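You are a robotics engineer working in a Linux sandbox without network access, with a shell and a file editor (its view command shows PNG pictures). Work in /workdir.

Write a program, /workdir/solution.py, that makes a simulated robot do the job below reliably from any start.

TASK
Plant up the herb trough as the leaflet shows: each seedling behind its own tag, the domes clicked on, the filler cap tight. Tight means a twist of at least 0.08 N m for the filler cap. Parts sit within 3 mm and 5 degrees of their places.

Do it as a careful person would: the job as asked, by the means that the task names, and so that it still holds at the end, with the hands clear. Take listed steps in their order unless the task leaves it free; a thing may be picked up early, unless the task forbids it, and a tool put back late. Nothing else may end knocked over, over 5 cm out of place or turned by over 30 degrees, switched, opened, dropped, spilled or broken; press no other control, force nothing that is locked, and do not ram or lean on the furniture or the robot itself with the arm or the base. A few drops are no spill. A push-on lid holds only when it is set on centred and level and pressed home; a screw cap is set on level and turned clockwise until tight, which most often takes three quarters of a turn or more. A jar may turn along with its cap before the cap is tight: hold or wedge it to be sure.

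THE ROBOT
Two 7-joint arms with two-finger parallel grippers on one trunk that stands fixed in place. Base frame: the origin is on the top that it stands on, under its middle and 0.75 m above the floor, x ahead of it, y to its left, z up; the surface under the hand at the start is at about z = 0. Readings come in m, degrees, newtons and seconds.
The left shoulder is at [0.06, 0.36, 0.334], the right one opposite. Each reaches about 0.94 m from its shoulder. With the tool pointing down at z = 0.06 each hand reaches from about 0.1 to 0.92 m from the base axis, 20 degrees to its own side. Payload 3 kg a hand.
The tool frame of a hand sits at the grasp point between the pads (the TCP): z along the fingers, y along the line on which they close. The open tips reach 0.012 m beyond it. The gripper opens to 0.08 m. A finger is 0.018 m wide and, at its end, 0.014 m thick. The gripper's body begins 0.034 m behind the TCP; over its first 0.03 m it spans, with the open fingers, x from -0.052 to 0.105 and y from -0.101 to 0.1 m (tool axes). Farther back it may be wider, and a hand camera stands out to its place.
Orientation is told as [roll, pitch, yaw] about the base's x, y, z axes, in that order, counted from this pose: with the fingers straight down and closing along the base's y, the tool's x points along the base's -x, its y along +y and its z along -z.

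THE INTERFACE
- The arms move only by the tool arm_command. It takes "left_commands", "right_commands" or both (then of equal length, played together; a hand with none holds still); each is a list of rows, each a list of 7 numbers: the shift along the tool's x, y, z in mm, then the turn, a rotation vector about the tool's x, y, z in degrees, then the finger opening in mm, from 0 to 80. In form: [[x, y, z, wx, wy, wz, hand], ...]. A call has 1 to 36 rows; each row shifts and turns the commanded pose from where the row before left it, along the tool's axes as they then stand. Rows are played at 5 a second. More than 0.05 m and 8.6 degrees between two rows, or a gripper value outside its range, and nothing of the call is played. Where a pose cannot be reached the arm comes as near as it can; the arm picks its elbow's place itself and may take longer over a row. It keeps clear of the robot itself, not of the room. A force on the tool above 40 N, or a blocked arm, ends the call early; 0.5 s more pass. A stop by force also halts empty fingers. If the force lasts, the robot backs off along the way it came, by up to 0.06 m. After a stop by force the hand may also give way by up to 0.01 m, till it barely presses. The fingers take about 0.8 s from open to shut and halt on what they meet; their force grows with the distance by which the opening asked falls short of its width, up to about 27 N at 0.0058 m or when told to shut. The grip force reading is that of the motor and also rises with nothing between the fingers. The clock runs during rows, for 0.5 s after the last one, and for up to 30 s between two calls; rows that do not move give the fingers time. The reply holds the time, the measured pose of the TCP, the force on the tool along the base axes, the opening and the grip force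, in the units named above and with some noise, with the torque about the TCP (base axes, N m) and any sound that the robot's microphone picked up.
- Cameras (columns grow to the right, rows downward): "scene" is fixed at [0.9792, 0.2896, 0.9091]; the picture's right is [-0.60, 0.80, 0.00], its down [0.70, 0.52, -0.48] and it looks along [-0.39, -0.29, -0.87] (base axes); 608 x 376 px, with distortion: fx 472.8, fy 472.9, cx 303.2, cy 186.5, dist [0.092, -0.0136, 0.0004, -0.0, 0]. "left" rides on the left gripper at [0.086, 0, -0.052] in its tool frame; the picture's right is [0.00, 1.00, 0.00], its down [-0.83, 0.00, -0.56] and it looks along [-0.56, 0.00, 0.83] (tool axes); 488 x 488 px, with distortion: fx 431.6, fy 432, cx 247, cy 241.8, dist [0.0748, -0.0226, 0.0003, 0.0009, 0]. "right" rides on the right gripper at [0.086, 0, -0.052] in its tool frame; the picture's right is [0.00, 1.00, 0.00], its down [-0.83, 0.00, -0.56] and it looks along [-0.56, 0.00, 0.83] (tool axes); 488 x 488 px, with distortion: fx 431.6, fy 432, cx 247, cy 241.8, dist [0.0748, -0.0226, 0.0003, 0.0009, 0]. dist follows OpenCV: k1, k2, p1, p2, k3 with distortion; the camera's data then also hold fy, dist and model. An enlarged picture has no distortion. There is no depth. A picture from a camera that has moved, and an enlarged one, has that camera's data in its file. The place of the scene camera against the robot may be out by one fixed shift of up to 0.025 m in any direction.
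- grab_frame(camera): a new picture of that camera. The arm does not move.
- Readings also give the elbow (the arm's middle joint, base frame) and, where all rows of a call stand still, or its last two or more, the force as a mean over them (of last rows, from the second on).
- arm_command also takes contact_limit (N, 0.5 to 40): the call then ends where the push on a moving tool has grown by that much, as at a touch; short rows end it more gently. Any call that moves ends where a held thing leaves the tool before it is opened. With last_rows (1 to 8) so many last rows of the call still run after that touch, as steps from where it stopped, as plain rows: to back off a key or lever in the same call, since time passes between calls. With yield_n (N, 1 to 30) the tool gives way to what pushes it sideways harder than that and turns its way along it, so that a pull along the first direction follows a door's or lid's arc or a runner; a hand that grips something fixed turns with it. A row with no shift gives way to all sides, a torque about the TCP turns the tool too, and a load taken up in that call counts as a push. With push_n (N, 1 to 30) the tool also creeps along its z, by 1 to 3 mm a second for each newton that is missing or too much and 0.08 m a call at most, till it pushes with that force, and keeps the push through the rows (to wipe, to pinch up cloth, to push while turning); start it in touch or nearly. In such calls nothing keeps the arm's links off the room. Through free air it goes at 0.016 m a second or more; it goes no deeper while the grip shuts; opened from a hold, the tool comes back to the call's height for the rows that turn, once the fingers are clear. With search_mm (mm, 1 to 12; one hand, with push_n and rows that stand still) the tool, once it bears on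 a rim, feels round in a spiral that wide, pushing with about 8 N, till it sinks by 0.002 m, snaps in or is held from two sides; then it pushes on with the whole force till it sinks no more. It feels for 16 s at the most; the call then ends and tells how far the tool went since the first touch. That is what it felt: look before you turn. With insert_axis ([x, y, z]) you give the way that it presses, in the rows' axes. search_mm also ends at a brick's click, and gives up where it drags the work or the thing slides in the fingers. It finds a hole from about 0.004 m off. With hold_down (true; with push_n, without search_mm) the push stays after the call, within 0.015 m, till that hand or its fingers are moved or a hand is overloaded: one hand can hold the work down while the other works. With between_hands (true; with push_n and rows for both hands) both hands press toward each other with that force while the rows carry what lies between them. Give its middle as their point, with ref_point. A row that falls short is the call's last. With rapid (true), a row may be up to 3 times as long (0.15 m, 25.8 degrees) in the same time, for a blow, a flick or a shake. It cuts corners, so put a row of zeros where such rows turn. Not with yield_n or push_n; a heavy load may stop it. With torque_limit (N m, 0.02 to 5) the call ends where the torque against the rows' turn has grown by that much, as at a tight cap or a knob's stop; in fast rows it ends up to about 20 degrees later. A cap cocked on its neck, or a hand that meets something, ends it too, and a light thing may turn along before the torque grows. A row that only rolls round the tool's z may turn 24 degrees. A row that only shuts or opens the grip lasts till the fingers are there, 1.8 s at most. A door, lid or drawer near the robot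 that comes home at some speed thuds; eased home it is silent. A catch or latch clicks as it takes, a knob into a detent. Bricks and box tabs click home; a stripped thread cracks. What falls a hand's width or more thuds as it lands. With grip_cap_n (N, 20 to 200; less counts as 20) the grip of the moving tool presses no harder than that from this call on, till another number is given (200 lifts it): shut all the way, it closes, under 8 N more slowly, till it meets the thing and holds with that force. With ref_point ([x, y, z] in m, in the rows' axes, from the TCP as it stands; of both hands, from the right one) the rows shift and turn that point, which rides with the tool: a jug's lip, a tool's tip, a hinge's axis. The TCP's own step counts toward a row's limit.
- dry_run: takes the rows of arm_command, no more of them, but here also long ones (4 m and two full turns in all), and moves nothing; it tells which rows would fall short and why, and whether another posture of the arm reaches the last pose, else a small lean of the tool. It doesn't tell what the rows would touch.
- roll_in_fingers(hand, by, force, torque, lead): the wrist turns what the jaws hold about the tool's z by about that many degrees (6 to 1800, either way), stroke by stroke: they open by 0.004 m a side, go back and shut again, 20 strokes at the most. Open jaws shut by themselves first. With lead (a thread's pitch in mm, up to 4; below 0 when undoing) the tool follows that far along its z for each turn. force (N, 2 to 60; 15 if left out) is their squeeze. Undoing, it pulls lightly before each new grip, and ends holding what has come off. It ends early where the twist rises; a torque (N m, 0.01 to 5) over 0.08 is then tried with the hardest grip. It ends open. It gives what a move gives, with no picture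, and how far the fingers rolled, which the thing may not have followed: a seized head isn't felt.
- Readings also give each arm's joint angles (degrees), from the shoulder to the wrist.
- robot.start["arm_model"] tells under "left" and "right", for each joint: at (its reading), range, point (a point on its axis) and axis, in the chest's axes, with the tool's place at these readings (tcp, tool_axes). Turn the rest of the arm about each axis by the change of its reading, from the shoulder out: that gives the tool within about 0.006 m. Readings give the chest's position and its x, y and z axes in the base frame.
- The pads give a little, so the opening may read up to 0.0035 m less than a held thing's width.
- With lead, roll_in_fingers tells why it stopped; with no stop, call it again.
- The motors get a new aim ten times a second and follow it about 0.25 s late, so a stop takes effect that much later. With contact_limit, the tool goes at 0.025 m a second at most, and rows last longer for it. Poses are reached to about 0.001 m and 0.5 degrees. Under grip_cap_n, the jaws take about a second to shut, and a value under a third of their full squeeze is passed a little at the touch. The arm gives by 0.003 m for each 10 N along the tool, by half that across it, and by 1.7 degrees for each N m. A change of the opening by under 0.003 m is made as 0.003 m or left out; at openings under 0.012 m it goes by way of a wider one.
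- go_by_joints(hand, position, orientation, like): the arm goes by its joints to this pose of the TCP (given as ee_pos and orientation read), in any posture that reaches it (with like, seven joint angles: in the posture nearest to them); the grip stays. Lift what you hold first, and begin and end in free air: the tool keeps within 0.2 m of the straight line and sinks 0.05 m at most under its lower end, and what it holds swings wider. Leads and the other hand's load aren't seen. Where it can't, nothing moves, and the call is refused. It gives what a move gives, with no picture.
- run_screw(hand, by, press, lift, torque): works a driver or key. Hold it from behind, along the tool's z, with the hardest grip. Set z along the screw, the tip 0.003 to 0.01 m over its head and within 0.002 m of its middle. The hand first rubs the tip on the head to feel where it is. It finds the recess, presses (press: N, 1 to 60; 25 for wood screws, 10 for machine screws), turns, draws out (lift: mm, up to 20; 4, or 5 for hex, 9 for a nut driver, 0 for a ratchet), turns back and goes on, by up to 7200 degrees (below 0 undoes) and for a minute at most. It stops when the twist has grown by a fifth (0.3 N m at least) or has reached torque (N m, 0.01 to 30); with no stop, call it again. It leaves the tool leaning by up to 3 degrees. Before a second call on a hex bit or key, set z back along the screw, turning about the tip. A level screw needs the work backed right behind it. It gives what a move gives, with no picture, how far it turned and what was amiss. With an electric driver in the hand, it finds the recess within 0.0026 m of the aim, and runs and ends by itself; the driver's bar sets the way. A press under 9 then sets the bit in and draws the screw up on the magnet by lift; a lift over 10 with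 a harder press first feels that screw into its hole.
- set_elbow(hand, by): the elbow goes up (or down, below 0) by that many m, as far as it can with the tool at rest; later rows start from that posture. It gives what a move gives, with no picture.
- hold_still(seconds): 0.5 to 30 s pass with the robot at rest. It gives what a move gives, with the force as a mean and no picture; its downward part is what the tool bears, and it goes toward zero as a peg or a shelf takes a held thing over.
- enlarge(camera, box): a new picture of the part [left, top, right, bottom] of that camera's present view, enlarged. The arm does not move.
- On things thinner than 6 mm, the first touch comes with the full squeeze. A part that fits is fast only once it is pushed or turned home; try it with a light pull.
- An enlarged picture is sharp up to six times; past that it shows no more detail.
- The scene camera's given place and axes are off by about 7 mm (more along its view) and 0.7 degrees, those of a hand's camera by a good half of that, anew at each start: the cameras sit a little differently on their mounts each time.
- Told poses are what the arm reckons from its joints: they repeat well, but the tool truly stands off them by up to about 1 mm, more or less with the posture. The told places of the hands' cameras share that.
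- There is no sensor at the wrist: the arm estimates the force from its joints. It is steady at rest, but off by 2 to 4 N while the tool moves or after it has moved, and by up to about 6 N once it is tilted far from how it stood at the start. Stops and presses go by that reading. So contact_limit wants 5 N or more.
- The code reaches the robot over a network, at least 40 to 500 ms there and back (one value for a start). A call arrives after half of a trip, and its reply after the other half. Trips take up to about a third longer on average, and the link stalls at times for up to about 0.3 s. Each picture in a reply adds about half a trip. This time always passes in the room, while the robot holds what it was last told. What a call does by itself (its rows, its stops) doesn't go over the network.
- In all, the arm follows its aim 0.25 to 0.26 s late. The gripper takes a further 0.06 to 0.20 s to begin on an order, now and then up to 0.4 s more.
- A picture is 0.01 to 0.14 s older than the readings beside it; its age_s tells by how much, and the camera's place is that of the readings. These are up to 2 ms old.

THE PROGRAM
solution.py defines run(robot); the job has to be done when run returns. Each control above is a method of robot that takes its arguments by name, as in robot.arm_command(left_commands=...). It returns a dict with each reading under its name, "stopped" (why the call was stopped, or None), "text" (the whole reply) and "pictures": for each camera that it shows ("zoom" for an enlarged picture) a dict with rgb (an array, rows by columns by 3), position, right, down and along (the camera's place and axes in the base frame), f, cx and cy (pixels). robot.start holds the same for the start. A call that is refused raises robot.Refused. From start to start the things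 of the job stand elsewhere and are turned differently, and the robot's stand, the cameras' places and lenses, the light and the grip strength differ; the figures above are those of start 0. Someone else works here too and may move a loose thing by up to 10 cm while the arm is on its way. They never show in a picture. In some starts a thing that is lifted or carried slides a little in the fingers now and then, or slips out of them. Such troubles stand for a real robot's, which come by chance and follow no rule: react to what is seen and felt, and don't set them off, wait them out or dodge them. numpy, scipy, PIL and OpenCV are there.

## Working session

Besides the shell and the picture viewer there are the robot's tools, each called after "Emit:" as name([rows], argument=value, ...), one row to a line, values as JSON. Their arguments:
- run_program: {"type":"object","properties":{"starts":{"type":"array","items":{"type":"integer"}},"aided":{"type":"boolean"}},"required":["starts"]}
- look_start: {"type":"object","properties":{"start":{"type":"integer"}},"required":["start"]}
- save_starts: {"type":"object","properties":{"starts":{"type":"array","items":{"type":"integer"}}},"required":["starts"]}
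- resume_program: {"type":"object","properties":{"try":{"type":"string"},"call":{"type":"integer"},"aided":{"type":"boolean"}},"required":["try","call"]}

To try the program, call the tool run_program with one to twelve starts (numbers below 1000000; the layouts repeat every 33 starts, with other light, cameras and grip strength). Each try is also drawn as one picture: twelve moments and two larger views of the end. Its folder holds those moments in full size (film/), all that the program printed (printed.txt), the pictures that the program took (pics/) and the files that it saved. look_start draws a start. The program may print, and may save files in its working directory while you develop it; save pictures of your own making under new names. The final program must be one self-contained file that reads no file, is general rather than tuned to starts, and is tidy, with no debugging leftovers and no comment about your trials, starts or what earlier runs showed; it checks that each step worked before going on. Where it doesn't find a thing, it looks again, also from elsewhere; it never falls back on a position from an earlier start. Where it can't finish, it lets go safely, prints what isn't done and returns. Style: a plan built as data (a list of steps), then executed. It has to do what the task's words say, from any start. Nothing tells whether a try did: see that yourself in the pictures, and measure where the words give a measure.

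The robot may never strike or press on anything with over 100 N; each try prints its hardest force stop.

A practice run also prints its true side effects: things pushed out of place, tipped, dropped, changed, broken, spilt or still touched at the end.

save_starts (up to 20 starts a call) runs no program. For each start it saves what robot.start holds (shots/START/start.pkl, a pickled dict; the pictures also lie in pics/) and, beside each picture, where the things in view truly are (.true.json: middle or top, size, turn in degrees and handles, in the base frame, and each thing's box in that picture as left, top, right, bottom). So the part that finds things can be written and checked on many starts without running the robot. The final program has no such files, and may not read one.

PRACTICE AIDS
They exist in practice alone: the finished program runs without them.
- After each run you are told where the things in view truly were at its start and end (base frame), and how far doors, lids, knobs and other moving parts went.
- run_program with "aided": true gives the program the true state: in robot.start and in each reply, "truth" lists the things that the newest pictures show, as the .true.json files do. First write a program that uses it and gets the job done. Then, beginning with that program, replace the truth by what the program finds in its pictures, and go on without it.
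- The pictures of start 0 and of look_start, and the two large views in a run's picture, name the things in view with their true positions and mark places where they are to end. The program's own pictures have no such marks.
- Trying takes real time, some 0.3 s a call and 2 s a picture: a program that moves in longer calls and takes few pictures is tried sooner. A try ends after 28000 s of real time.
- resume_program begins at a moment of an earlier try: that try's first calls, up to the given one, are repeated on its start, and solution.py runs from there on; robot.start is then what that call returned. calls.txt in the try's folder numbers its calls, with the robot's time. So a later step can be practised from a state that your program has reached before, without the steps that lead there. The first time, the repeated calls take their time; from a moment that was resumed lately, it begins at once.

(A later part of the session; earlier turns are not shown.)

Emit:
run_program(starts=[66,70,71,75,77,80,81,84,85,88,94,95], aided=true)

```text
start 66: the program ran to its end; ended at 869 s after 434 calls; force stops 0; side effects: none; picture: runs/053_start66/film.png
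truly, at the start (base frame, m): herb trough middle [0.539, -0.067, 0.031], turned 71.0 degrees; pot deck middle [0.489, -0.516, 0.023], turned -174.0 degrees; wick pot middle [0.653, -0.286, 0.032], turned -9.0 degrees; basil seedling middle [0.562, 0.247, 0.036], turned 86.0 degrees; basil tag middle [0.648, 0.326, 0.025], turned 86.0 degrees; wick pot middle [0.522, -0.346, 0.032], turned 83.0 degrees; chive seedling middle [0.568, 0.332, 0.038], turned 86.0 degrees; chive tag middle [0.636, 0.156, 0.025], turned 86.0 degrees; red kale seedling middle [0.556, 0.162, 0.035], turned 86.0 degrees; red kale tag middle [0.642, 0.241, 0.025], turned 86.0 degrees; filler cap middle [0.53, -0.277, 0.013], turned 83.0 degrees; clear dome middle [0.44, 0.157, 0.034], turned 160.0 degrees; clear dome middle [0.467, 0.254, 0.047], turned 86.0 degrees; clear dome middle [0.474, 0.339, 0.047], turned 86.0 degrees; parts tray middle [0.552, 0.248, 0.012], turned 86.0 degrees; herb trough leaflet middle [0.217, -0.035, 0.133], turned 80.0 degrees
truly, at the end (base frame, m): herb trough middle [0.539, -0.067, 0.031], turned 71.0 degrees; pot deck middle [0.538, -0.068, 0.067], turned 71.0 degrees; wick pot middle [0.501, -0.151, 0.048], turned -16.0 degrees; basil seedling middle [0.5, -0.15, 0.079], turned 63.0 degrees; basil tag middle [0.545, -0.166, 0.07], turned 70.0 degrees; wick pot middle [0.524, -0.085, 0.048], turned 155.0 degrees; chive seedling middle [0.524, -0.084, 0.081], turned 150.0 degrees; chive tag middle [0.568, -0.099, 0.07], turned 71.0 degrees; wick pot middle [0.547, -0.019, 0.048], turned -41.0 degrees; red kale seedling middle [0.546, -0.019, 0.078], turned 33.0 degrees; red kale tag middle [0.591, -0.034, 0.07], turned 71.0 degrees; filler cap middle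 [0.566, 0.036, 0.069], turned -150.0 degrees; clear dome middle [0.547, -0.019, 0.105], turned -99.0 degrees; clear dome middle [0.501, -0.151, 0.105], turned 120.0 degrees; clear dome middle [0.523, -0.085, 0.105], turned -12.0 degrees; orange walking shorts middle [0.31, 0.623, 0.028], its own corners (two of the hem, then the upper outer ends) [[0.274, 0.648, 0.001], [0.276, 0.554, 0.001], [0.261, 0.542, 0.044], [0.247, 0.669, 0.011]], the middle of its top edge [0.295, 0.541, 0.051], 22% lying open
434 All done.

start 70: the program ran to its end; ended at 824 s after 427 calls; force stops 0; side effects: none; picture: runs/053_start70/film.png
truly, at the start (base frame, m): herb trough middle [0.514, -0.045, 0.031], turned 88.0 degrees; pot deck middle [0.514, -0.406, 0.025], turned 178.0 degrees; wick pot middle [0.667, -0.04, 0.027], turned -71.0 degrees; basil seedling middle [0.531, 0.282, 0.036], turned 88.0 degrees; basil tag middle [0.614, 0.365, 0.025], turned 88.0 degrees; wick pot middle [0.517, -0.3, 0.032], turned 88.0 degrees; chive seedling middle [0.534, 0.367, 0.038], turned 88.0 degrees; chive tag middle [0.609, 0.195, 0.025], turned 88.0 degrees; wick pot middle [0.402, -0.295, 0.032], turned -42.0 degrees; red kale seedling middle [0.529, 0.197, 0.035], turned 88.0 degrees; red kale tag middle [0.611, 0.28, 0.025], turned 88.0 degrees; filler cap middle [0.519, -0.231, 0.013], turned 88.0 degrees; clear dome middle [0.43, 0.18, 0.034], turned -78.0 degrees; clear dome middle [0.436, 0.285, 0.047], turned 88.0 degrees; clear dome middle [0.439, 0.37, 0.047], turned 88.0 degrees; parts tray middle [0.521, 0.282, 0.012], turned 88.0 degrees
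truly, at the end (base frame, m): herb trough middle [0.514, -0.045, 0.031], turned 88.0 degrees; pot deck middle [0.513, -0.045, 0.067], turned 88.0 degrees; wick pot middle [0.501, -0.135, 0.048], turned -44.0 degrees; basil seedling middle [0.501, -0.134, 0.079], turned 25.0 degrees; basil tag middle [0.548, -0.136, 0.07], turned 88.0 degrees; wick pot middle [0.503, -0.065, 0.048], turned 110.0 degrees; chive seedling middle [0.504, -0.065, 0.081], turned 134.0 degrees; chive tag middle [0.551, -0.067, 0.07], turned 88.0 degrees; wick pot middle [0.506, 0.005, 0.048], turned 32.0 degrees; red kale seedling middle [0.506, 0.006, 0.078], turned 34.0 degrees; red kale tag middle [0.553, 0.003, 0.07], turned 88.0 degrees; filler cap middle [0.509, 0.063, 0.069], turned -79.0 degrees; clear dome middle [0.506, 0.005, 0.105], turned 133.0 degrees; clear dome middle [0.501, -0.135, 0.105], turned 3.0 degrees; clear dome middle [0.503, -0.065, 0.105], turned 4.0 degrees; orange walking shorts middle [0.272, 0.651, 0.028], its own corners (two of the hem, then the upper outer ends) [[0.236, 0.676, 0.001], [0.241, 0.581, 0.001], [0.227, 0.569, 0.044], [0.209, 0.696, 0.011]], the middle of its top edge [0.261, 0.568, 0.051], 22% lying open
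427 All done.

start 71: the program ran to its end; ended at 838 s after 416 calls; force stops 0; side effects: none; picture: runs/053_start71/film.png
truly, at the start (base frame, m): herb trough middle [0.551, -0.099, 0.031], turned 73.0 degrees; pot deck middle [0.459, -0.488, 0.025], turned -15.0 degrees; wick pot middle [0.663, -0.43, 0.032], turned 74.0 degrees; basil seedling middle [0.562, 0.221, 0.036], turned 99.0 degrees; basil tag middle [0.628, 0.318, 0.025], turned 99.0 degrees; wick pot middle [0.556, -0.371, 0.032], turned 88.0 degrees; chive seedling middle [0.549, 0.305, 0.038], turned 99.0 degrees; chive tag middle [0.655, 0.15, 0.025], turned 99.0 degrees; red kale seedling middle [0.576, 0.137, 0.035], turned 99.0 degrees; red kale tag middle [0.641, 0.234, 0.025], turned 99.0 degrees; filler cap middle [0.559, -0.302, 0.013], turned 88.0 degrees; clear dome middle [0.482, 0.122, 0.047], turned 99.0 degrees; clear dome middle [0.469, 0.206, 0.047], turned 99.0 degrees; clear dome middle [0.474, 0.301, 0.034], turned -18.0 degrees; parts tray middle [0.555, -0.407, 0.007], turned 88.0 degrees; parts tray middle [0.552, 0.22, 0.012], turned 99.0 degrees
truly, at the end (base frame, m): herb trough middle [0.55, -0.099, 0.031], turned 73.0 degrees; pot deck middle [0.55, -0.098, 0.067], turned 73.0 degrees; wick pot middle [0.556, -0.049, 0.048], turned 134.0 degrees; basil seedling middle [0.514, -0.181, 0.079], turned 172.0 degrees; basil tag middle [0.559, -0.196, 0.07], turned 73.0 degrees; wick pot middle [0.535, -0.115, 0.048], turned 89.0 degrees; chive seedling middle [0.534, -0.115, 0.081], turned 157.0 degrees; chive tag middle [0.58, -0.128, 0.07], turned 73.0 degrees; wick pot middle [0.514, -0.182, 0.048], turned 172.0 degrees; red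 kale seedling middle [0.556, -0.048, 0.078], turned 172.0 degrees; red kale tag middle [0.601, -0.063, 0.07], turned 73.0 degrees; filler cap middle [0.574, 0.007, 0.069], turned -79.0 degrees; clear dome middle [0.514, -0.182, 0.105], turned 95.0 degrees; clear dome middle [0.535, -0.115, 0.105], turned 87.0 degrees; clear dome middle [0.556, -0.049, 0.105], turned -139.0 degrees; orange walking shorts middle [0.27, 0.572, 0.028], its own corners (two of the hem, then the upper outer ends) [[0.233, 0.595, 0.001], [0.242, 0.501, 0.001], [0.228, 0.487, 0.044], [0.204, 0.614, 0.011]], the middle of its top edge [0.262, 0.489, 0.051], 22% lying open
416 All done.

start 75: the program ran to its end; ended at 998 s after 448 calls; force stops 0; side effects: none; picture: runs/053_start75/film.png
truly, at the start (base frame, m): herb trough middle [0.514, -0.024, 0.031], turned 96.0 degrees; pot deck middle [0.57, -0.474, 0.021], turned 2.0 degrees; wick pot middle [0.482, -0.378, 0.032], turned -89.0 degrees; basil seedling middle [0.52, 0.309, 0.036], turned 97.0 degrees; basil tag middle [0.59, 0.403, 0.025], turned 97.0 degrees; wick pot middle [0.522, -0.294, 0.032], turned 93.0 degrees; chive seedling middle [0.529, 0.384, 0.038], turned -114.0 degrees; chive tag middle [0.61, 0.234, 0.025], turned 97.0 degrees; wick pot middle [0.404, -0.301, 0.032], turned 76.0 degrees; red kale seedling middle [0.53, 0.224, 0.035], turned 97.0 degrees; red kale tag middle [0.6, 0.318, 0.025], turned 97.0 degrees; filler cap middle [0.519, -0.225, 0.013], turned 93.0 degrees; clear dome middle [0.436, 0.213, 0.047], turned 97.0 degrees; clear dome middle [0.426, 0.298, 0.047], turned 97.0 degrees; clear dome middle [0.403, 0.369, 0.033], turned -129.0 degrees; parts tray middle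 [0.51, 0.308, 0.012], turned 97.0 degrees
truly, at the end (base frame, m): herb trough middle [0.515, -0.024, 0.031], turned 96.0 degrees; pot deck middle [0.514, -0.024, 0.067], turned 96.0 degrees; wick pot middle [0.5, 0.025, 0.048], turned -41.0 degrees; basil seedling middle [0.515, -0.113, 0.079], turned 120.0 degrees; basil tag middle [0.561, -0.109, 0.07], turned 97.0 degrees; wick pot middle [0.515, -0.114, 0.048], turned 113.0 degrees; chive seedling middle [0.507, -0.044, 0.081], turned 174.0 degrees; chive tag middle [0.554, -0.04, 0.07], turned 96.0 degrees; wick pot middle [0.508, -0.044, 0.048], turned 154.0 degrees; red kale seedling middle [0.5, 0.025, 0.078], turned 165.0 degrees; red kale tag middle [0.547, 0.03, 0.07], turned 96.0 degrees; filler cap middle [0.495, 0.083, 0.069], turned -62.0 degrees; clear dome middle [0.515, -0.114, 0.105], turned 142.0 degrees; clear dome middle [0.508, -0.044, 0.105], turned 125.0 degrees; clear dome middle [0.5, 0.025, 0.105], turned -140.0 degrees; folded shorts middle [0.509, 0.696, 0.024], turned 92.0 degrees
137 pot: stopped in row 4 (right hand): the held thing left the tool; the commanded pose is now the measured one
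448 All done.

start 77: the program ran to its end; ended at 922 s after 427 calls; force stops 0; side effects: none; picture: runs/053_start77/film.png
truly, at the start (base frame, m): herb trough middle [0.514, -0.075, 0.031], turned 81.0 degrees; pot deck middle [0.516, -0.453, 0.025], turned 169.0 degrees; wick pot middle [0.663, -0.336, 0.032], turned -56.0 degrees; basil seedling middle [0.595, 0.239, 0.036], turned 74.0 degrees; basil tag middle [0.695, 0.298, 0.025], turned 74.0 degrees; wick pot middle [0.535, -0.348, 0.032], turned 79.0 degrees; chive seedling middle [0.618, 0.32, 0.038], turned 74.0 degrees; chive tag middle [0.649, 0.135, 0.025], turned 74.0 degrees; wick pot middle [0.653, -0.086, 0.027], turned 12.0 degrees; red kale seedling middle [0.572, 0.157, 0.035], turned 74.0 degrees; red kale tag middle [0.672, 0.217, 0.025], turned 74.0 degrees; filler cap middle [0.548, -0.281, 0.013], turned 79.0 degrees; clear dome middle [0.473, 0.165, 0.034], turned -80.0 degrees; clear dome middle [0.504, 0.265, 0.047], turned 74.0 degrees; clear dome middle [0.527, 0.346, 0.047], turned 74.0 degrees; herb trough leaflet middle [0.244, -0.058, 0.133], turned 85.0 degrees
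truly, at the end (base frame, m): herb trough middle [0.515, -0.076, 0.031], turned 81.0 degrees; pot deck middle [0.515, -0.077, 0.067], turned 81.0 degrees; wick pot middle [0.514, -0.027, 0.048], turned 2.0 degrees; basil seedling middle [0.494, -0.165, 0.079], turned -2.0 degrees; basil tag middle [0.539, -0.172, 0.07], turned 81.0 degrees; wick pot middle [0.503, -0.095, 0.048], turned 102.0 degrees; chive seedling middle [0.504, -0.095, 0.081], turned 128.0 degrees; chive tag middle [0.55, -0.102, 0.07], turned 81.0 degrees; wick pot middle [0.493, -0.164, 0.048], turned -82.0 degrees; red kale seedling middle [0.513, -0.026, 0.078], turned 25.0 degrees; red kale tag middle [0.56, -0.033, 0.07], turned 81.0 degrees; filler cap middle [0.523, 0.031, 0.069], turned -123.0 degrees; clear dome middle [0.514, -0.027, 0.105], turned 127.0 degrees; clear dome middle [0.493, -0.164, 0.105], turned 79.0 degrees; clear dome middle [0.503, -0.095, 0.105], turned 37.0 degrees; orange walking shorts middle [0.353, 0.628, 0.028], its own corners (two of the hem, then the upper outer ends) [[0.318, 0.656, 0.001], [0.315, 0.561, 0.001], [0.3, 0.55, 0.044], [0.292, 0.678, 0.011]], the middle of its top edge [0.334, 0.547, 0.051], 22% lying open
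427 All done.

start 80: the program ran to its end; ended at 931 s after 427 calls; force stops 0; side effects: none; picture: runs/053_start80/film.png
truly, at the start (base frame, m): herb trough middle [0.508, -0.121, 0.031], turned 86.0 degrees; pot deck middle [0.515, -0.547, 0.025], turned -23.0 degrees; wick pot middle [0.649, -0.244, 0.027], turned 12.0 degrees; basil seedling middle [0.572, 0.188, 0.036], turned 89.0 degrees; basil tag middle [0.654, 0.271, 0.025], turned 89.0 degrees; wick pot middle [0.492, -0.404, 0.032], turned 83.0 degrees; chive seedling middle [0.574, 0.273, 0.038], turned 89.0 degrees; chive tag middle [0.65, 0.101, 0.025], turned 89.0 degrees; wick pot middle [0.403, -0.393, 0.032], turned 83.0 degrees; red kale seedling middle [0.57, 0.103, 0.035], turned 89.0 degrees; red kale tag middle [0.652, 0.186, 0.025], turned 89.0 degrees; filler cap middle [0.5, -0.335, 0.013], turned 83.0 degrees; clear dome middle [0.475, 0.105, 0.047], turned 89.0 degrees; clear dome middle [0.477, 0.19, 0.047], turned 89.0 degrees; clear dome middle [0.47, 0.295, 0.034], turned 46.0 degrees; parts tray middle [0.562, 0.188, 0.012], turned 89.0 degrees
truly, at the end (base frame, m): herb trough middle [0.508, -0.121, 0.031], turned 86.0 degrees; pot deck middle [0.507, -0.122, 0.067], turned 86.0 degrees; wick pot middle [0.493, -0.212, 0.048], turned 29.0 degrees; basil seedling middle [0.492, -0.212, 0.079], turned -171.0 degrees; basil tag middle [0.54, -0.215, 0.07], turned 87.0 degrees; wick pot middle [0.498, -0.142, 0.048], turned 138.0 degrees; chive seedling middle [0.499, -0.141, 0.081], turned 106.0 degrees; chive tag middle [0.545, -0.145, 0.07], turned 86.0 degrees; wick pot middle [0.502, -0.072, 0.048], turned 161.0 degrees; red kale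 seedling middle [0.502, -0.072, 0.078], turned 32.0 degrees; red kale tag middle [0.549, -0.075, 0.07], turned 87.0 degrees; filler cap middle [0.507, -0.014, 0.069], turned -70.0 degrees; clear dome middle [0.493, -0.212, 0.105], turned 49.0 degrees; clear dome middle [0.498, -0.142, 0.105], turned 92.0 degrees; clear dome middle [0.502, -0.072, 0.105], turned 148.0 degrees; orange walking shorts middle [0.307, 0.566, 0.028], its own corners (two of the hem, then the upper outer ends) [[0.272, 0.592, 0.001], [0.271, 0.498, 0.001], [0.256, 0.486, 0.044], [0.245, 0.614, 0.011]], the middle of its top edge [0.29, 0.484, 0.051], 22% lying open
427 All done.

start 81: the program ran to its end; ended at 901 s after 418 calls; force stops 0; side effects: none; picture: runs/053_start81/film.png
truly, at the start (base frame, m): herb trough middle [0.544, -0.108, 0.031], turned 92.0 degrees; pot deck middle [0.523, -0.491, 0.025], turned 175.0 degrees; wick pot middle [0.677, -0.159, 0.027], turned -22.0 degrees; basil seedling middle [0.563, 0.217, 0.036], turned 103.0 degrees; basil tag middle [0.623, 0.317, 0.025], turned 103.0 degrees; wick pot middle [0.533, -0.385, 0.032], turned 85.0 degrees; chive seedling middle [0.553, 0.321, 0.038], turned 151.0 degrees; chive tag middle [0.66, 0.151, 0.025], turned 103.0 degrees; wick pot middle [0.443, -0.377, 0.032], turned 85.0 degrees; red kale seedling middle [0.582, 0.134, 0.035], turned 103.0 degrees; red kale tag middle [0.641, 0.234, 0.025], turned 103.0 degrees; filler cap middle [0.539, -0.317, 0.013], turned 85.0 degrees; clear dome middle [0.489, 0.113, 0.047], turned 103.0 degrees; clear dome middle [0.471, 0.196, 0.047], turned 103.0 degrees; clear dome middle [0.45, 0.28, 0.034], turned -108.0 degrees; parts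 tray middle [0.554, 0.215, 0.012], turned 103.0 degrees
truly, at the end (base frame, m): herb trough middle [0.544, -0.108, 0.031], turned 91.0 degrees; pot deck middle [0.544, -0.107, 0.067], turned 91.0 degrees; wick pot middle [0.538, -0.197, 0.048], turned 5.0 degrees; basil seedling middle [0.538, -0.198, 0.079], turned 55.0 degrees; basil tag middle [0.585, -0.197, 0.07], turned 92.0 degrees; wick pot middle [0.536, -0.127, 0.048], turned 111.0 degrees; chive seedling middle [0.536, -0.127, 0.081], turned 97.0 degrees; chive tag middle [0.583, -0.126, 0.07], turned 92.0 degrees; wick pot middle [0.535, -0.058, 0.048], turned 160.0 degrees; red kale seedling middle [0.535, -0.059, 0.078], turned 179.0 degrees; red kale tag middle [0.581, -0.056, 0.07], turned 92.0 degrees; filler cap middle [0.534, 0.001, 0.069], turned -74.0 degrees; clear dome middle [0.538, -0.197, 0.105], turned 89.0 degrees; clear dome middle [0.536, -0.127, 0.105], turned 88.0 degrees; clear dome middle [0.535, -0.058, 0.105], turned -171.0 degrees; orange walking shorts middle [0.271, 0.568, 0.028], its own corners (two of the hem, then the upper outer ends) [[0.234, 0.591, 0.001], [0.242, 0.497, 0.001], [0.228, 0.484, 0.044], [0.206, 0.611, 0.011]], the middle of its top edge [0.262, 0.485, 0.051], 22% lying open
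418 All done.

start 84: the program ran to its end; ended at 1471 s after 666 calls; force stops 0; side effects: none; picture: runs/053_start84/film.png
truly, at the start (base frame, m): herb trough middle [0.518, -0.046, 0.031], turned 85.0 degrees; pot deck middle [0.49, -0.427, 0.025], turned 173.0 degrees; wick pot middle [0.64, -0.077, 0.027], turned -20.0 degrees; basil seedling middle [0.563, 0.25, 0.036], turned 81.0 degrees; basil tag middle [0.655, 0.322, 0.025], turned 81.0 degrees; wick pot middle [0.502, -0.322, 0.032], turned 83.0 degrees; chive seedling middle [0.576, 0.334, 0.038], turned 81.0 degrees; chive tag middle [0.629, 0.154, 0.025], turned 81.0 degrees; red kale seedling middle [0.55, 0.166, 0.035], turned 81.0 degrees; red kale tag middle [0.642, 0.238, 0.025], turned 81.0 degrees; filler cap middle [0.51, -0.254, 0.013], turned 83.0 degrees; clear dome middle [0.435, 0.189, 0.034], turned 124.0 degrees; clear dome middle [0.469, 0.265, 0.047], turned 81.0 degrees; clear dome middle [0.482, 0.349, 0.047], turned 81.0 degrees; parts tray middle [0.553, 0.252, 0.012], turned 81.0 degrees; folded shorts middle [0.603, 0.652, 0.024], turned 85.0 degrees
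truly, at the end (base frame, m): herb trough middle [0.518, -0.047, 0.031], turned 85.0 degrees; pot deck middle [0.519, -0.048, 0.067], turned 85.0 degrees; wick pot middle [0.502, -0.136, 0.048], turned 15.0 degrees; basil seedling middle [0.501, -0.136, 0.079], turned 79.0 degrees; basil tag middle [0.549, -0.14, 0.07], turned 85.0 degrees; wick pot middle [0.508, -0.066, 0.048], turned 112.0 degrees; chive seedling middle [0.508, -0.066, 0.081], turned 151.0 degrees; chive tag middle [0.555, -0.071, 0.07], turned 85.0 degrees; wick pot middle [0.515, 0.002, 0.048], turned 25.0 degrees; red kale seedling middle [0.515, 0.003, 0.078], turned 75.0 degrees; red kale tag middle [0.561, -0.001, 0.07], turned 84.0 degrees; filler cap middle [0.521, 0.061, 0.069], turned -72.0 degrees; clear dome middle [0.515, 0.002, 0.105], turned -158.0 degrees; clear dome middle [0.502, -0.136, 0.105], turned 81.0 degrees; clear dome middle [0.508, -0.066, 0.105], turned 71.0 degrees; orange walking shorts middle [0.326, 0.646, 0.028], its own corners (two of the hem, then the upper outer ends) [[0.292, 0.673, 0.001], [0.289, 0.579, 0.001], [0.274, 0.567, 0.044], [0.266, 0.696, 0.011]], the middle of its top edge [0.308, 0.564, 0.051], 22% lying open
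452 dome: the dome is not to be seen
487 dome: the dome did not go down into its seat
494 dome: the dome did not go down into its seat
503 dome: the dome did not go down into its seat
510 dome: the dome did not go down into its seat
541 dome: the dome did not go down into its seat
548 dome: the dome did not go down into its seat
555 dome: the dome did not go down into its seat
564 dome: the dome did not go down into its seat
595 dome: the dome did not go down into its seat
602 dome: the dome did not go down into its seat
611 dome: the dome did not go down into its seat
618 dome: the dome did not go down into its seat
651 dome: the dome did not go down into its seat
666 All done.

start 85: the program ran to its end; ended at 856 s after 414 calls; force stops 0; side effects: none; picture: runs/053_start85/film.png
truly, at the start (base frame, m): herb trough middle [0.522, -0.03, 0.031], turned 85.0 degrees; pot deck middle [0.458, -0.463, 0.024], turned 151.0 degrees; wick pot middle [0.618, -0.264, 0.032], turned -73.0 degrees; basil seedling middle [0.537, 0.271, 0.036], turned 88.0 degrees; basil tag middle [0.621, 0.353, 0.025], turned 88.0 degrees; wick pot middle [0.529, -0.306, 0.032], turned 90.0 degrees; chive seedling middle [0.553, 0.358, 0.038], turned -74.0 degrees; chive tag middle [0.614, 0.183, 0.025], turned 88.0 degrees; wick pot middle [0.452, -0.229, 0.032], turned 89.0 degrees; red kale seedling middle [0.553, 0.17, 0.035], turned -131.0 degrees; red kale tag middle [0.617, 0.268, 0.025], turned 88.0 degrees; filler cap middle [0.529, -0.237, 0.013], turned 90.0 degrees; clear dome middle [0.434, 0.188, 0.034], turned 135.0 degrees; clear dome middle [0.442, 0.275, 0.047], turned 88.0 degrees; clear dome middle [0.446, 0.36, 0.047], turned 88.0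 degrees; parts tray middle [0.527, 0.272, 0.012], turned 88.0 degrees
truly, at the end (base frame, m): herb trough middle [0.522, -0.029, 0.031], turned 85.0 degrees; pot deck middle [0.522, -0.029, 0.067], turned 85.0 degrees; wick pot middle [0.512, -0.048, 0.048], turned -65.0 degrees; basil seedling middle [0.507, -0.118, 0.079], turned 49.0 degrees; basil tag middle [0.552, -0.123, 0.07], turned 85.0 degrees; wick pot middle [0.518, 0.021, 0.048], turned 100.0 degrees; chive seedling middle [0.512, -0.047, 0.081], turned -11.0 degrees; chive tag middle [0.559, -0.053, 0.07], turned 85.0 degrees; wick pot middle [0.506, -0.117, 0.048], turned 108.0 degrees; red kale seedling middle [0.518, 0.022, 0.078], turned -135.0 degrees; red kale tag middle [0.565, 0.017, 0.07], turned 85.0 degrees; filler cap middle [0.524, 0.079, 0.069], turned -122.0 degrees; clear dome middle [0.518, 0.021, 0.105], turned -82.0 degrees; clear dome middle [0.506, -0.117, 0.105], turned 80.0 degrees; clear dome middle [0.512, -0.048, 0.105], turned -10.0 degrees; orange walking shorts middle [0.265, 0.644, 0.028], its own corners (two of the hem, then the upper outer ends) [[0.229, 0.668, 0.001], [0.235, 0.573, 0.001], [0.221, 0.561, 0.044], [0.201, 0.688, 0.011]], the middle of its top edge [0.255, 0.561, 0.051], 22% lying open
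414 All done.

start 88: the program ran to its end; ended at 1047 s after 513 calls; force stops 0; side effects: none; picture: runs/053_start88/film.png
truly, at the start (base frame, m): herb trough middle [0.525, -0.154, 0.031], turned 91.0 degrees; pot deck middle [0.409, -0.526, 0.025], turned -3.0 degrees; wick pot middle [0.638, -0.408, 0.032], turned 32.0 degrees; basil seedling middle [0.564, 0.151, 0.036], turned 91.0 degrees; basil tag middle [0.642, 0.238, 0.025], turned 91.0 degrees; wick pot middle [0.518, -0.436, 0.032], turned 84.0 degrees; chive seedling middle [0.55, 0.25, 0.038], turned 105.0 degrees; chive tag middle [0.646, 0.068, 0.025], turned 91.0 degrees; wick pot middle [0.433, -0.398, 0.032], turned -104.0 degrees; red kale seedling middle [0.566, 0.066, 0.035], turned 91.0 degrees; red kale tag middle [0.644, 0.153, 0.025], turned 91.0 degrees; filler cap middle [0.531, -0.36, 0.013], turned -117.0 degrees; clear dome middle [0.477, 0.051, 0.034], turned 166.0 degrees; clear dome middle [0.469, 0.149, 0.047], turned 91.0 degrees; clear dome middle [0.474, 0.25, 0.034], turned -9.0 degrees; parts tray middle [0.554, 0.151, 0.012], turned 91.0 degrees
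truly, at the end (base frame, m): herb trough middle [0.525, -0.154, 0.031], turned 91.0 degrees; pot deck middle [0.525, -0.155, 0.067], turned 91.0 degrees; wick pot middle [0.518, -0.175, 0.048], turned 62.0 degrees; basil seedling middle [0.518, -0.246, 0.079], turned 113.0 degrees; basil tag middle [0.565, -0.245, 0.07], turned 91.0 degrees; wick pot middle [0.516, -0.106, 0.048], turned 110.0 degrees; chive seedling middle [0.518, -0.175, 0.081], turned -169.0 degrees; chive tag middle [0.564, -0.174, 0.07], turned 92.0 degrees; wick pot middle [0.518, -0.245, 0.048], turned -41.0 degrees; red kale seedling middle [0.516, -0.106, 0.078], turned 141.0 degrees; red kale tag middle [0.563, -0.105, 0.07], turned 91.0 degrees; filler cap middle [0.515, -0.047, 0.069], turned 138.0 degrees; clear dome middle [0.518, -0.175, 0.105], turned 141.0 degrees; clear dome middle [0.518, -0.245, 0.105], turned 84.0 degrees; clear dome middle [0.516, -0.106, 0.105], turned 170.0 degrees; orange walking shorts middle [0.293, 0.542, 0.028], its own corners (two of the hem, then the upper outer ends) [[0.258, 0.567, 0.001], [0.26, 0.472, 0.001], [0.245, 0.46, 0.044], [0.23, 0.588, 0.011]], the middle of its top edge [0.279, 0.459, 0.051], 22% lying open
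67 filler cap: the filler cap is not where it was
513 All done.

start 94: the program ran to its end; ended at 932 s after 470 calls; force stops 0; side effects: none; picture: runs/053_start94/film.png
truly, at the start (base frame, m): herb trough middle [0.539, -0.024, 0.031], turned 86.0 degrees; pot deck middle [0.618, -0.435, 0.025], turned 179.0 degrees; wick pot middle [0.667, -0.125, 0.027], turned -63.0 degrees; basil seedling middle [0.527, 0.311, 0.036], turned 91.0 degrees; basil tag middle [0.605, 0.398, 0.025], turned 91.0 degrees; wick pot middle [0.56, -0.292, 0.032], turned 92.0 degrees; chive seedling middle [0.525, 0.396, 0.038], turned 91.0 degrees; chive tag middle [0.609, 0.228, 0.025], turned 91.0 degrees; wick pot middle [0.471, -0.295, 0.032], turned 92.0 degrees; red kale seedling middle [0.529, 0.226, 0.035], turned 91.0 degrees; red kale tag middle [0.607, 0.313, 0.025], turned 91.0 degrees; filler cap middle [0.558, -0.223, 0.013], turned 92.0 degrees; clear dome middle [0.416, 0.224, 0.034], turned 64.0 degrees; clear dome middle [0.432, 0.309, 0.047], turned 91.0 degrees; clear dome middle [0.418, 0.384, 0.034], turned -115.0 degrees; parts tray middle [0.517, 0.311, 0.012], turned 91.0 degrees
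truly, at the end (base frame, m): herb trough middle [0.539, -0.024, 0.031], turned 86.0 degrees; pot deck middle [0.539, -0.025, 0.067], turned 86.0 degrees; wick pot middle [0.524, -0.114, 0.048], turned -140.0 degrees; basil seedling middle [0.524, -0.114, 0.079], turned 19.0 degrees; basil tag middle [0.57, -0.118, 0.07], turned 86.0 degrees; wick pot middle [0.529, -0.045, 0.048], turned 116.0 degrees; chive seedling middle [0.528, -0.044, 0.081], turned 140.0 degrees; chive tag middle [0.575, -0.048, 0.07], turned 86.0 degrees; wick pot middle [0.534, 0.025, 0.048], turned 135.0 degrees; red kale seedling middle [0.534, 0.025, 0.078], turned 15.0 degrees; red kale tag middle [0.58, 0.022, 0.07], turned 86.0 degrees; filler cap middle [0.538, 0.083, 0.069], turned -74.0 degrees; clear dome middle [0.529, -0.045, 0.105], turned -140.0 degrees; clear dome middle [0.524, -0.114, 0.105], turned 114.0 degrees; clear dome middle [0.534, 0.025, 0.105], turned -139.0 degrees; orange walking shorts middle [0.249, 0.653, 0.028], its own corners (two of the hem, then the upper outer ends) [[0.212, 0.676, 0.001], [0.221, 0.582, 0.001], [0.207, 0.569, 0.044], [0.183, 0.695, 0.011]], the middle of its top edge [0.241, 0.57, 0.051], 22% lying open
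470 All done.

start 95: the program ran to its end; ended at 885 s after 437 calls; force stops 0; side effects: none; picture: runs/053_start95/film.png
truly, at the start (base frame, m): herb trough middle [0.541, -0.044, 0.031], turned 98.0 degrees; pot deck middle [0.585, -0.414, 0.025], turned -177.0 degrees; wick pot middle [0.487, -0.254, 0.032], turned 41.0 degrees; basil seedling middle [0.534, 0.279, 0.036], turned 91.0 degrees; basil tag middle [0.613, 0.365, 0.025], turned 91.0 degrees; wick pot middle [0.58, -0.308, 0.032], turned 93.0 degrees; chive seedling middle [0.533, 0.364, 0.038], turned 91.0 degrees; chive tag middle [0.615, 0.195, 0.025], turned 91.0 degrees; wick pot middle [0.487, -0.539, 0.027], turned 109.0 degrees; red kale seedling middle [0.535, 0.194, 0.035], turned 91.0 degrees; red kale tag middle [0.614, 0.28, 0.025], turned 91.0 degrees; filler cap middle [0.576, -0.239, 0.013], turned 93.0 degrees; clear dome middle [0.44, 0.192, 0.047], turned 91.0 degrees; clear dome middle [0.422, 0.273, 0.034], turned 180.0 degrees; clear dome middle [0.438, 0.362, 0.047], turned 91.0 degrees; parts tray middle [0.524, 0.278, 0.012], turned 91.0 degrees
truly, at the end (base frame, m): herb trough middle [0.541, -0.044, 0.031], turned 99.0 degrees; pot deck middle [0.541, -0.044, 0.067], turned 99.0 degrees; wick pot middle [0.546, -0.135, 0.048], turned 93.0 degrees; basil seedling middle [0.546, -0.134, 0.079], turned 123.0 degrees; basil tag middle [0.592, -0.127, 0.07], turned 99.0 degrees; wick pot middle [0.535, -0.065, 0.048], turned 116.0 degrees; chive seedling middle [0.535, -0.064, 0.081], turned 150.0 degrees; chive tag middle [0.581, -0.058, 0.07], turned 99.0 degrees; wick pot middle [0.524, 0.004, 0.048], turned 173.0 degrees; red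 kale seedling middle [0.524, 0.004, 0.078], turned 59.0 degrees; red kale tag middle [0.571, 0.011, 0.07], turned 99.0 degrees; filler cap middle [0.516, 0.061, 0.069], turned -75.0 degrees; clear dome middle [0.546, -0.135, 0.105], turned 113.0 degrees; clear dome middle [0.524, 0.004, 0.105], turned -117.0 degrees; clear dome middle [0.535, -0.065, 0.105], turned 86.0 degrees; orange walking shorts middle [0.248, 0.619, 0.028], its own corners (two of the hem, then the upper outer ends) [[0.21, 0.64, 0.001], [0.222, 0.546, 0.001], [0.209, 0.532, 0.044], [0.18, 0.658, 0.011]], the middle of its top edge [0.243, 0.535, 0.051], 22% lying open
87 pot: the pot is not where it was
418 dome: the trough is not where it was
437 All done.
```

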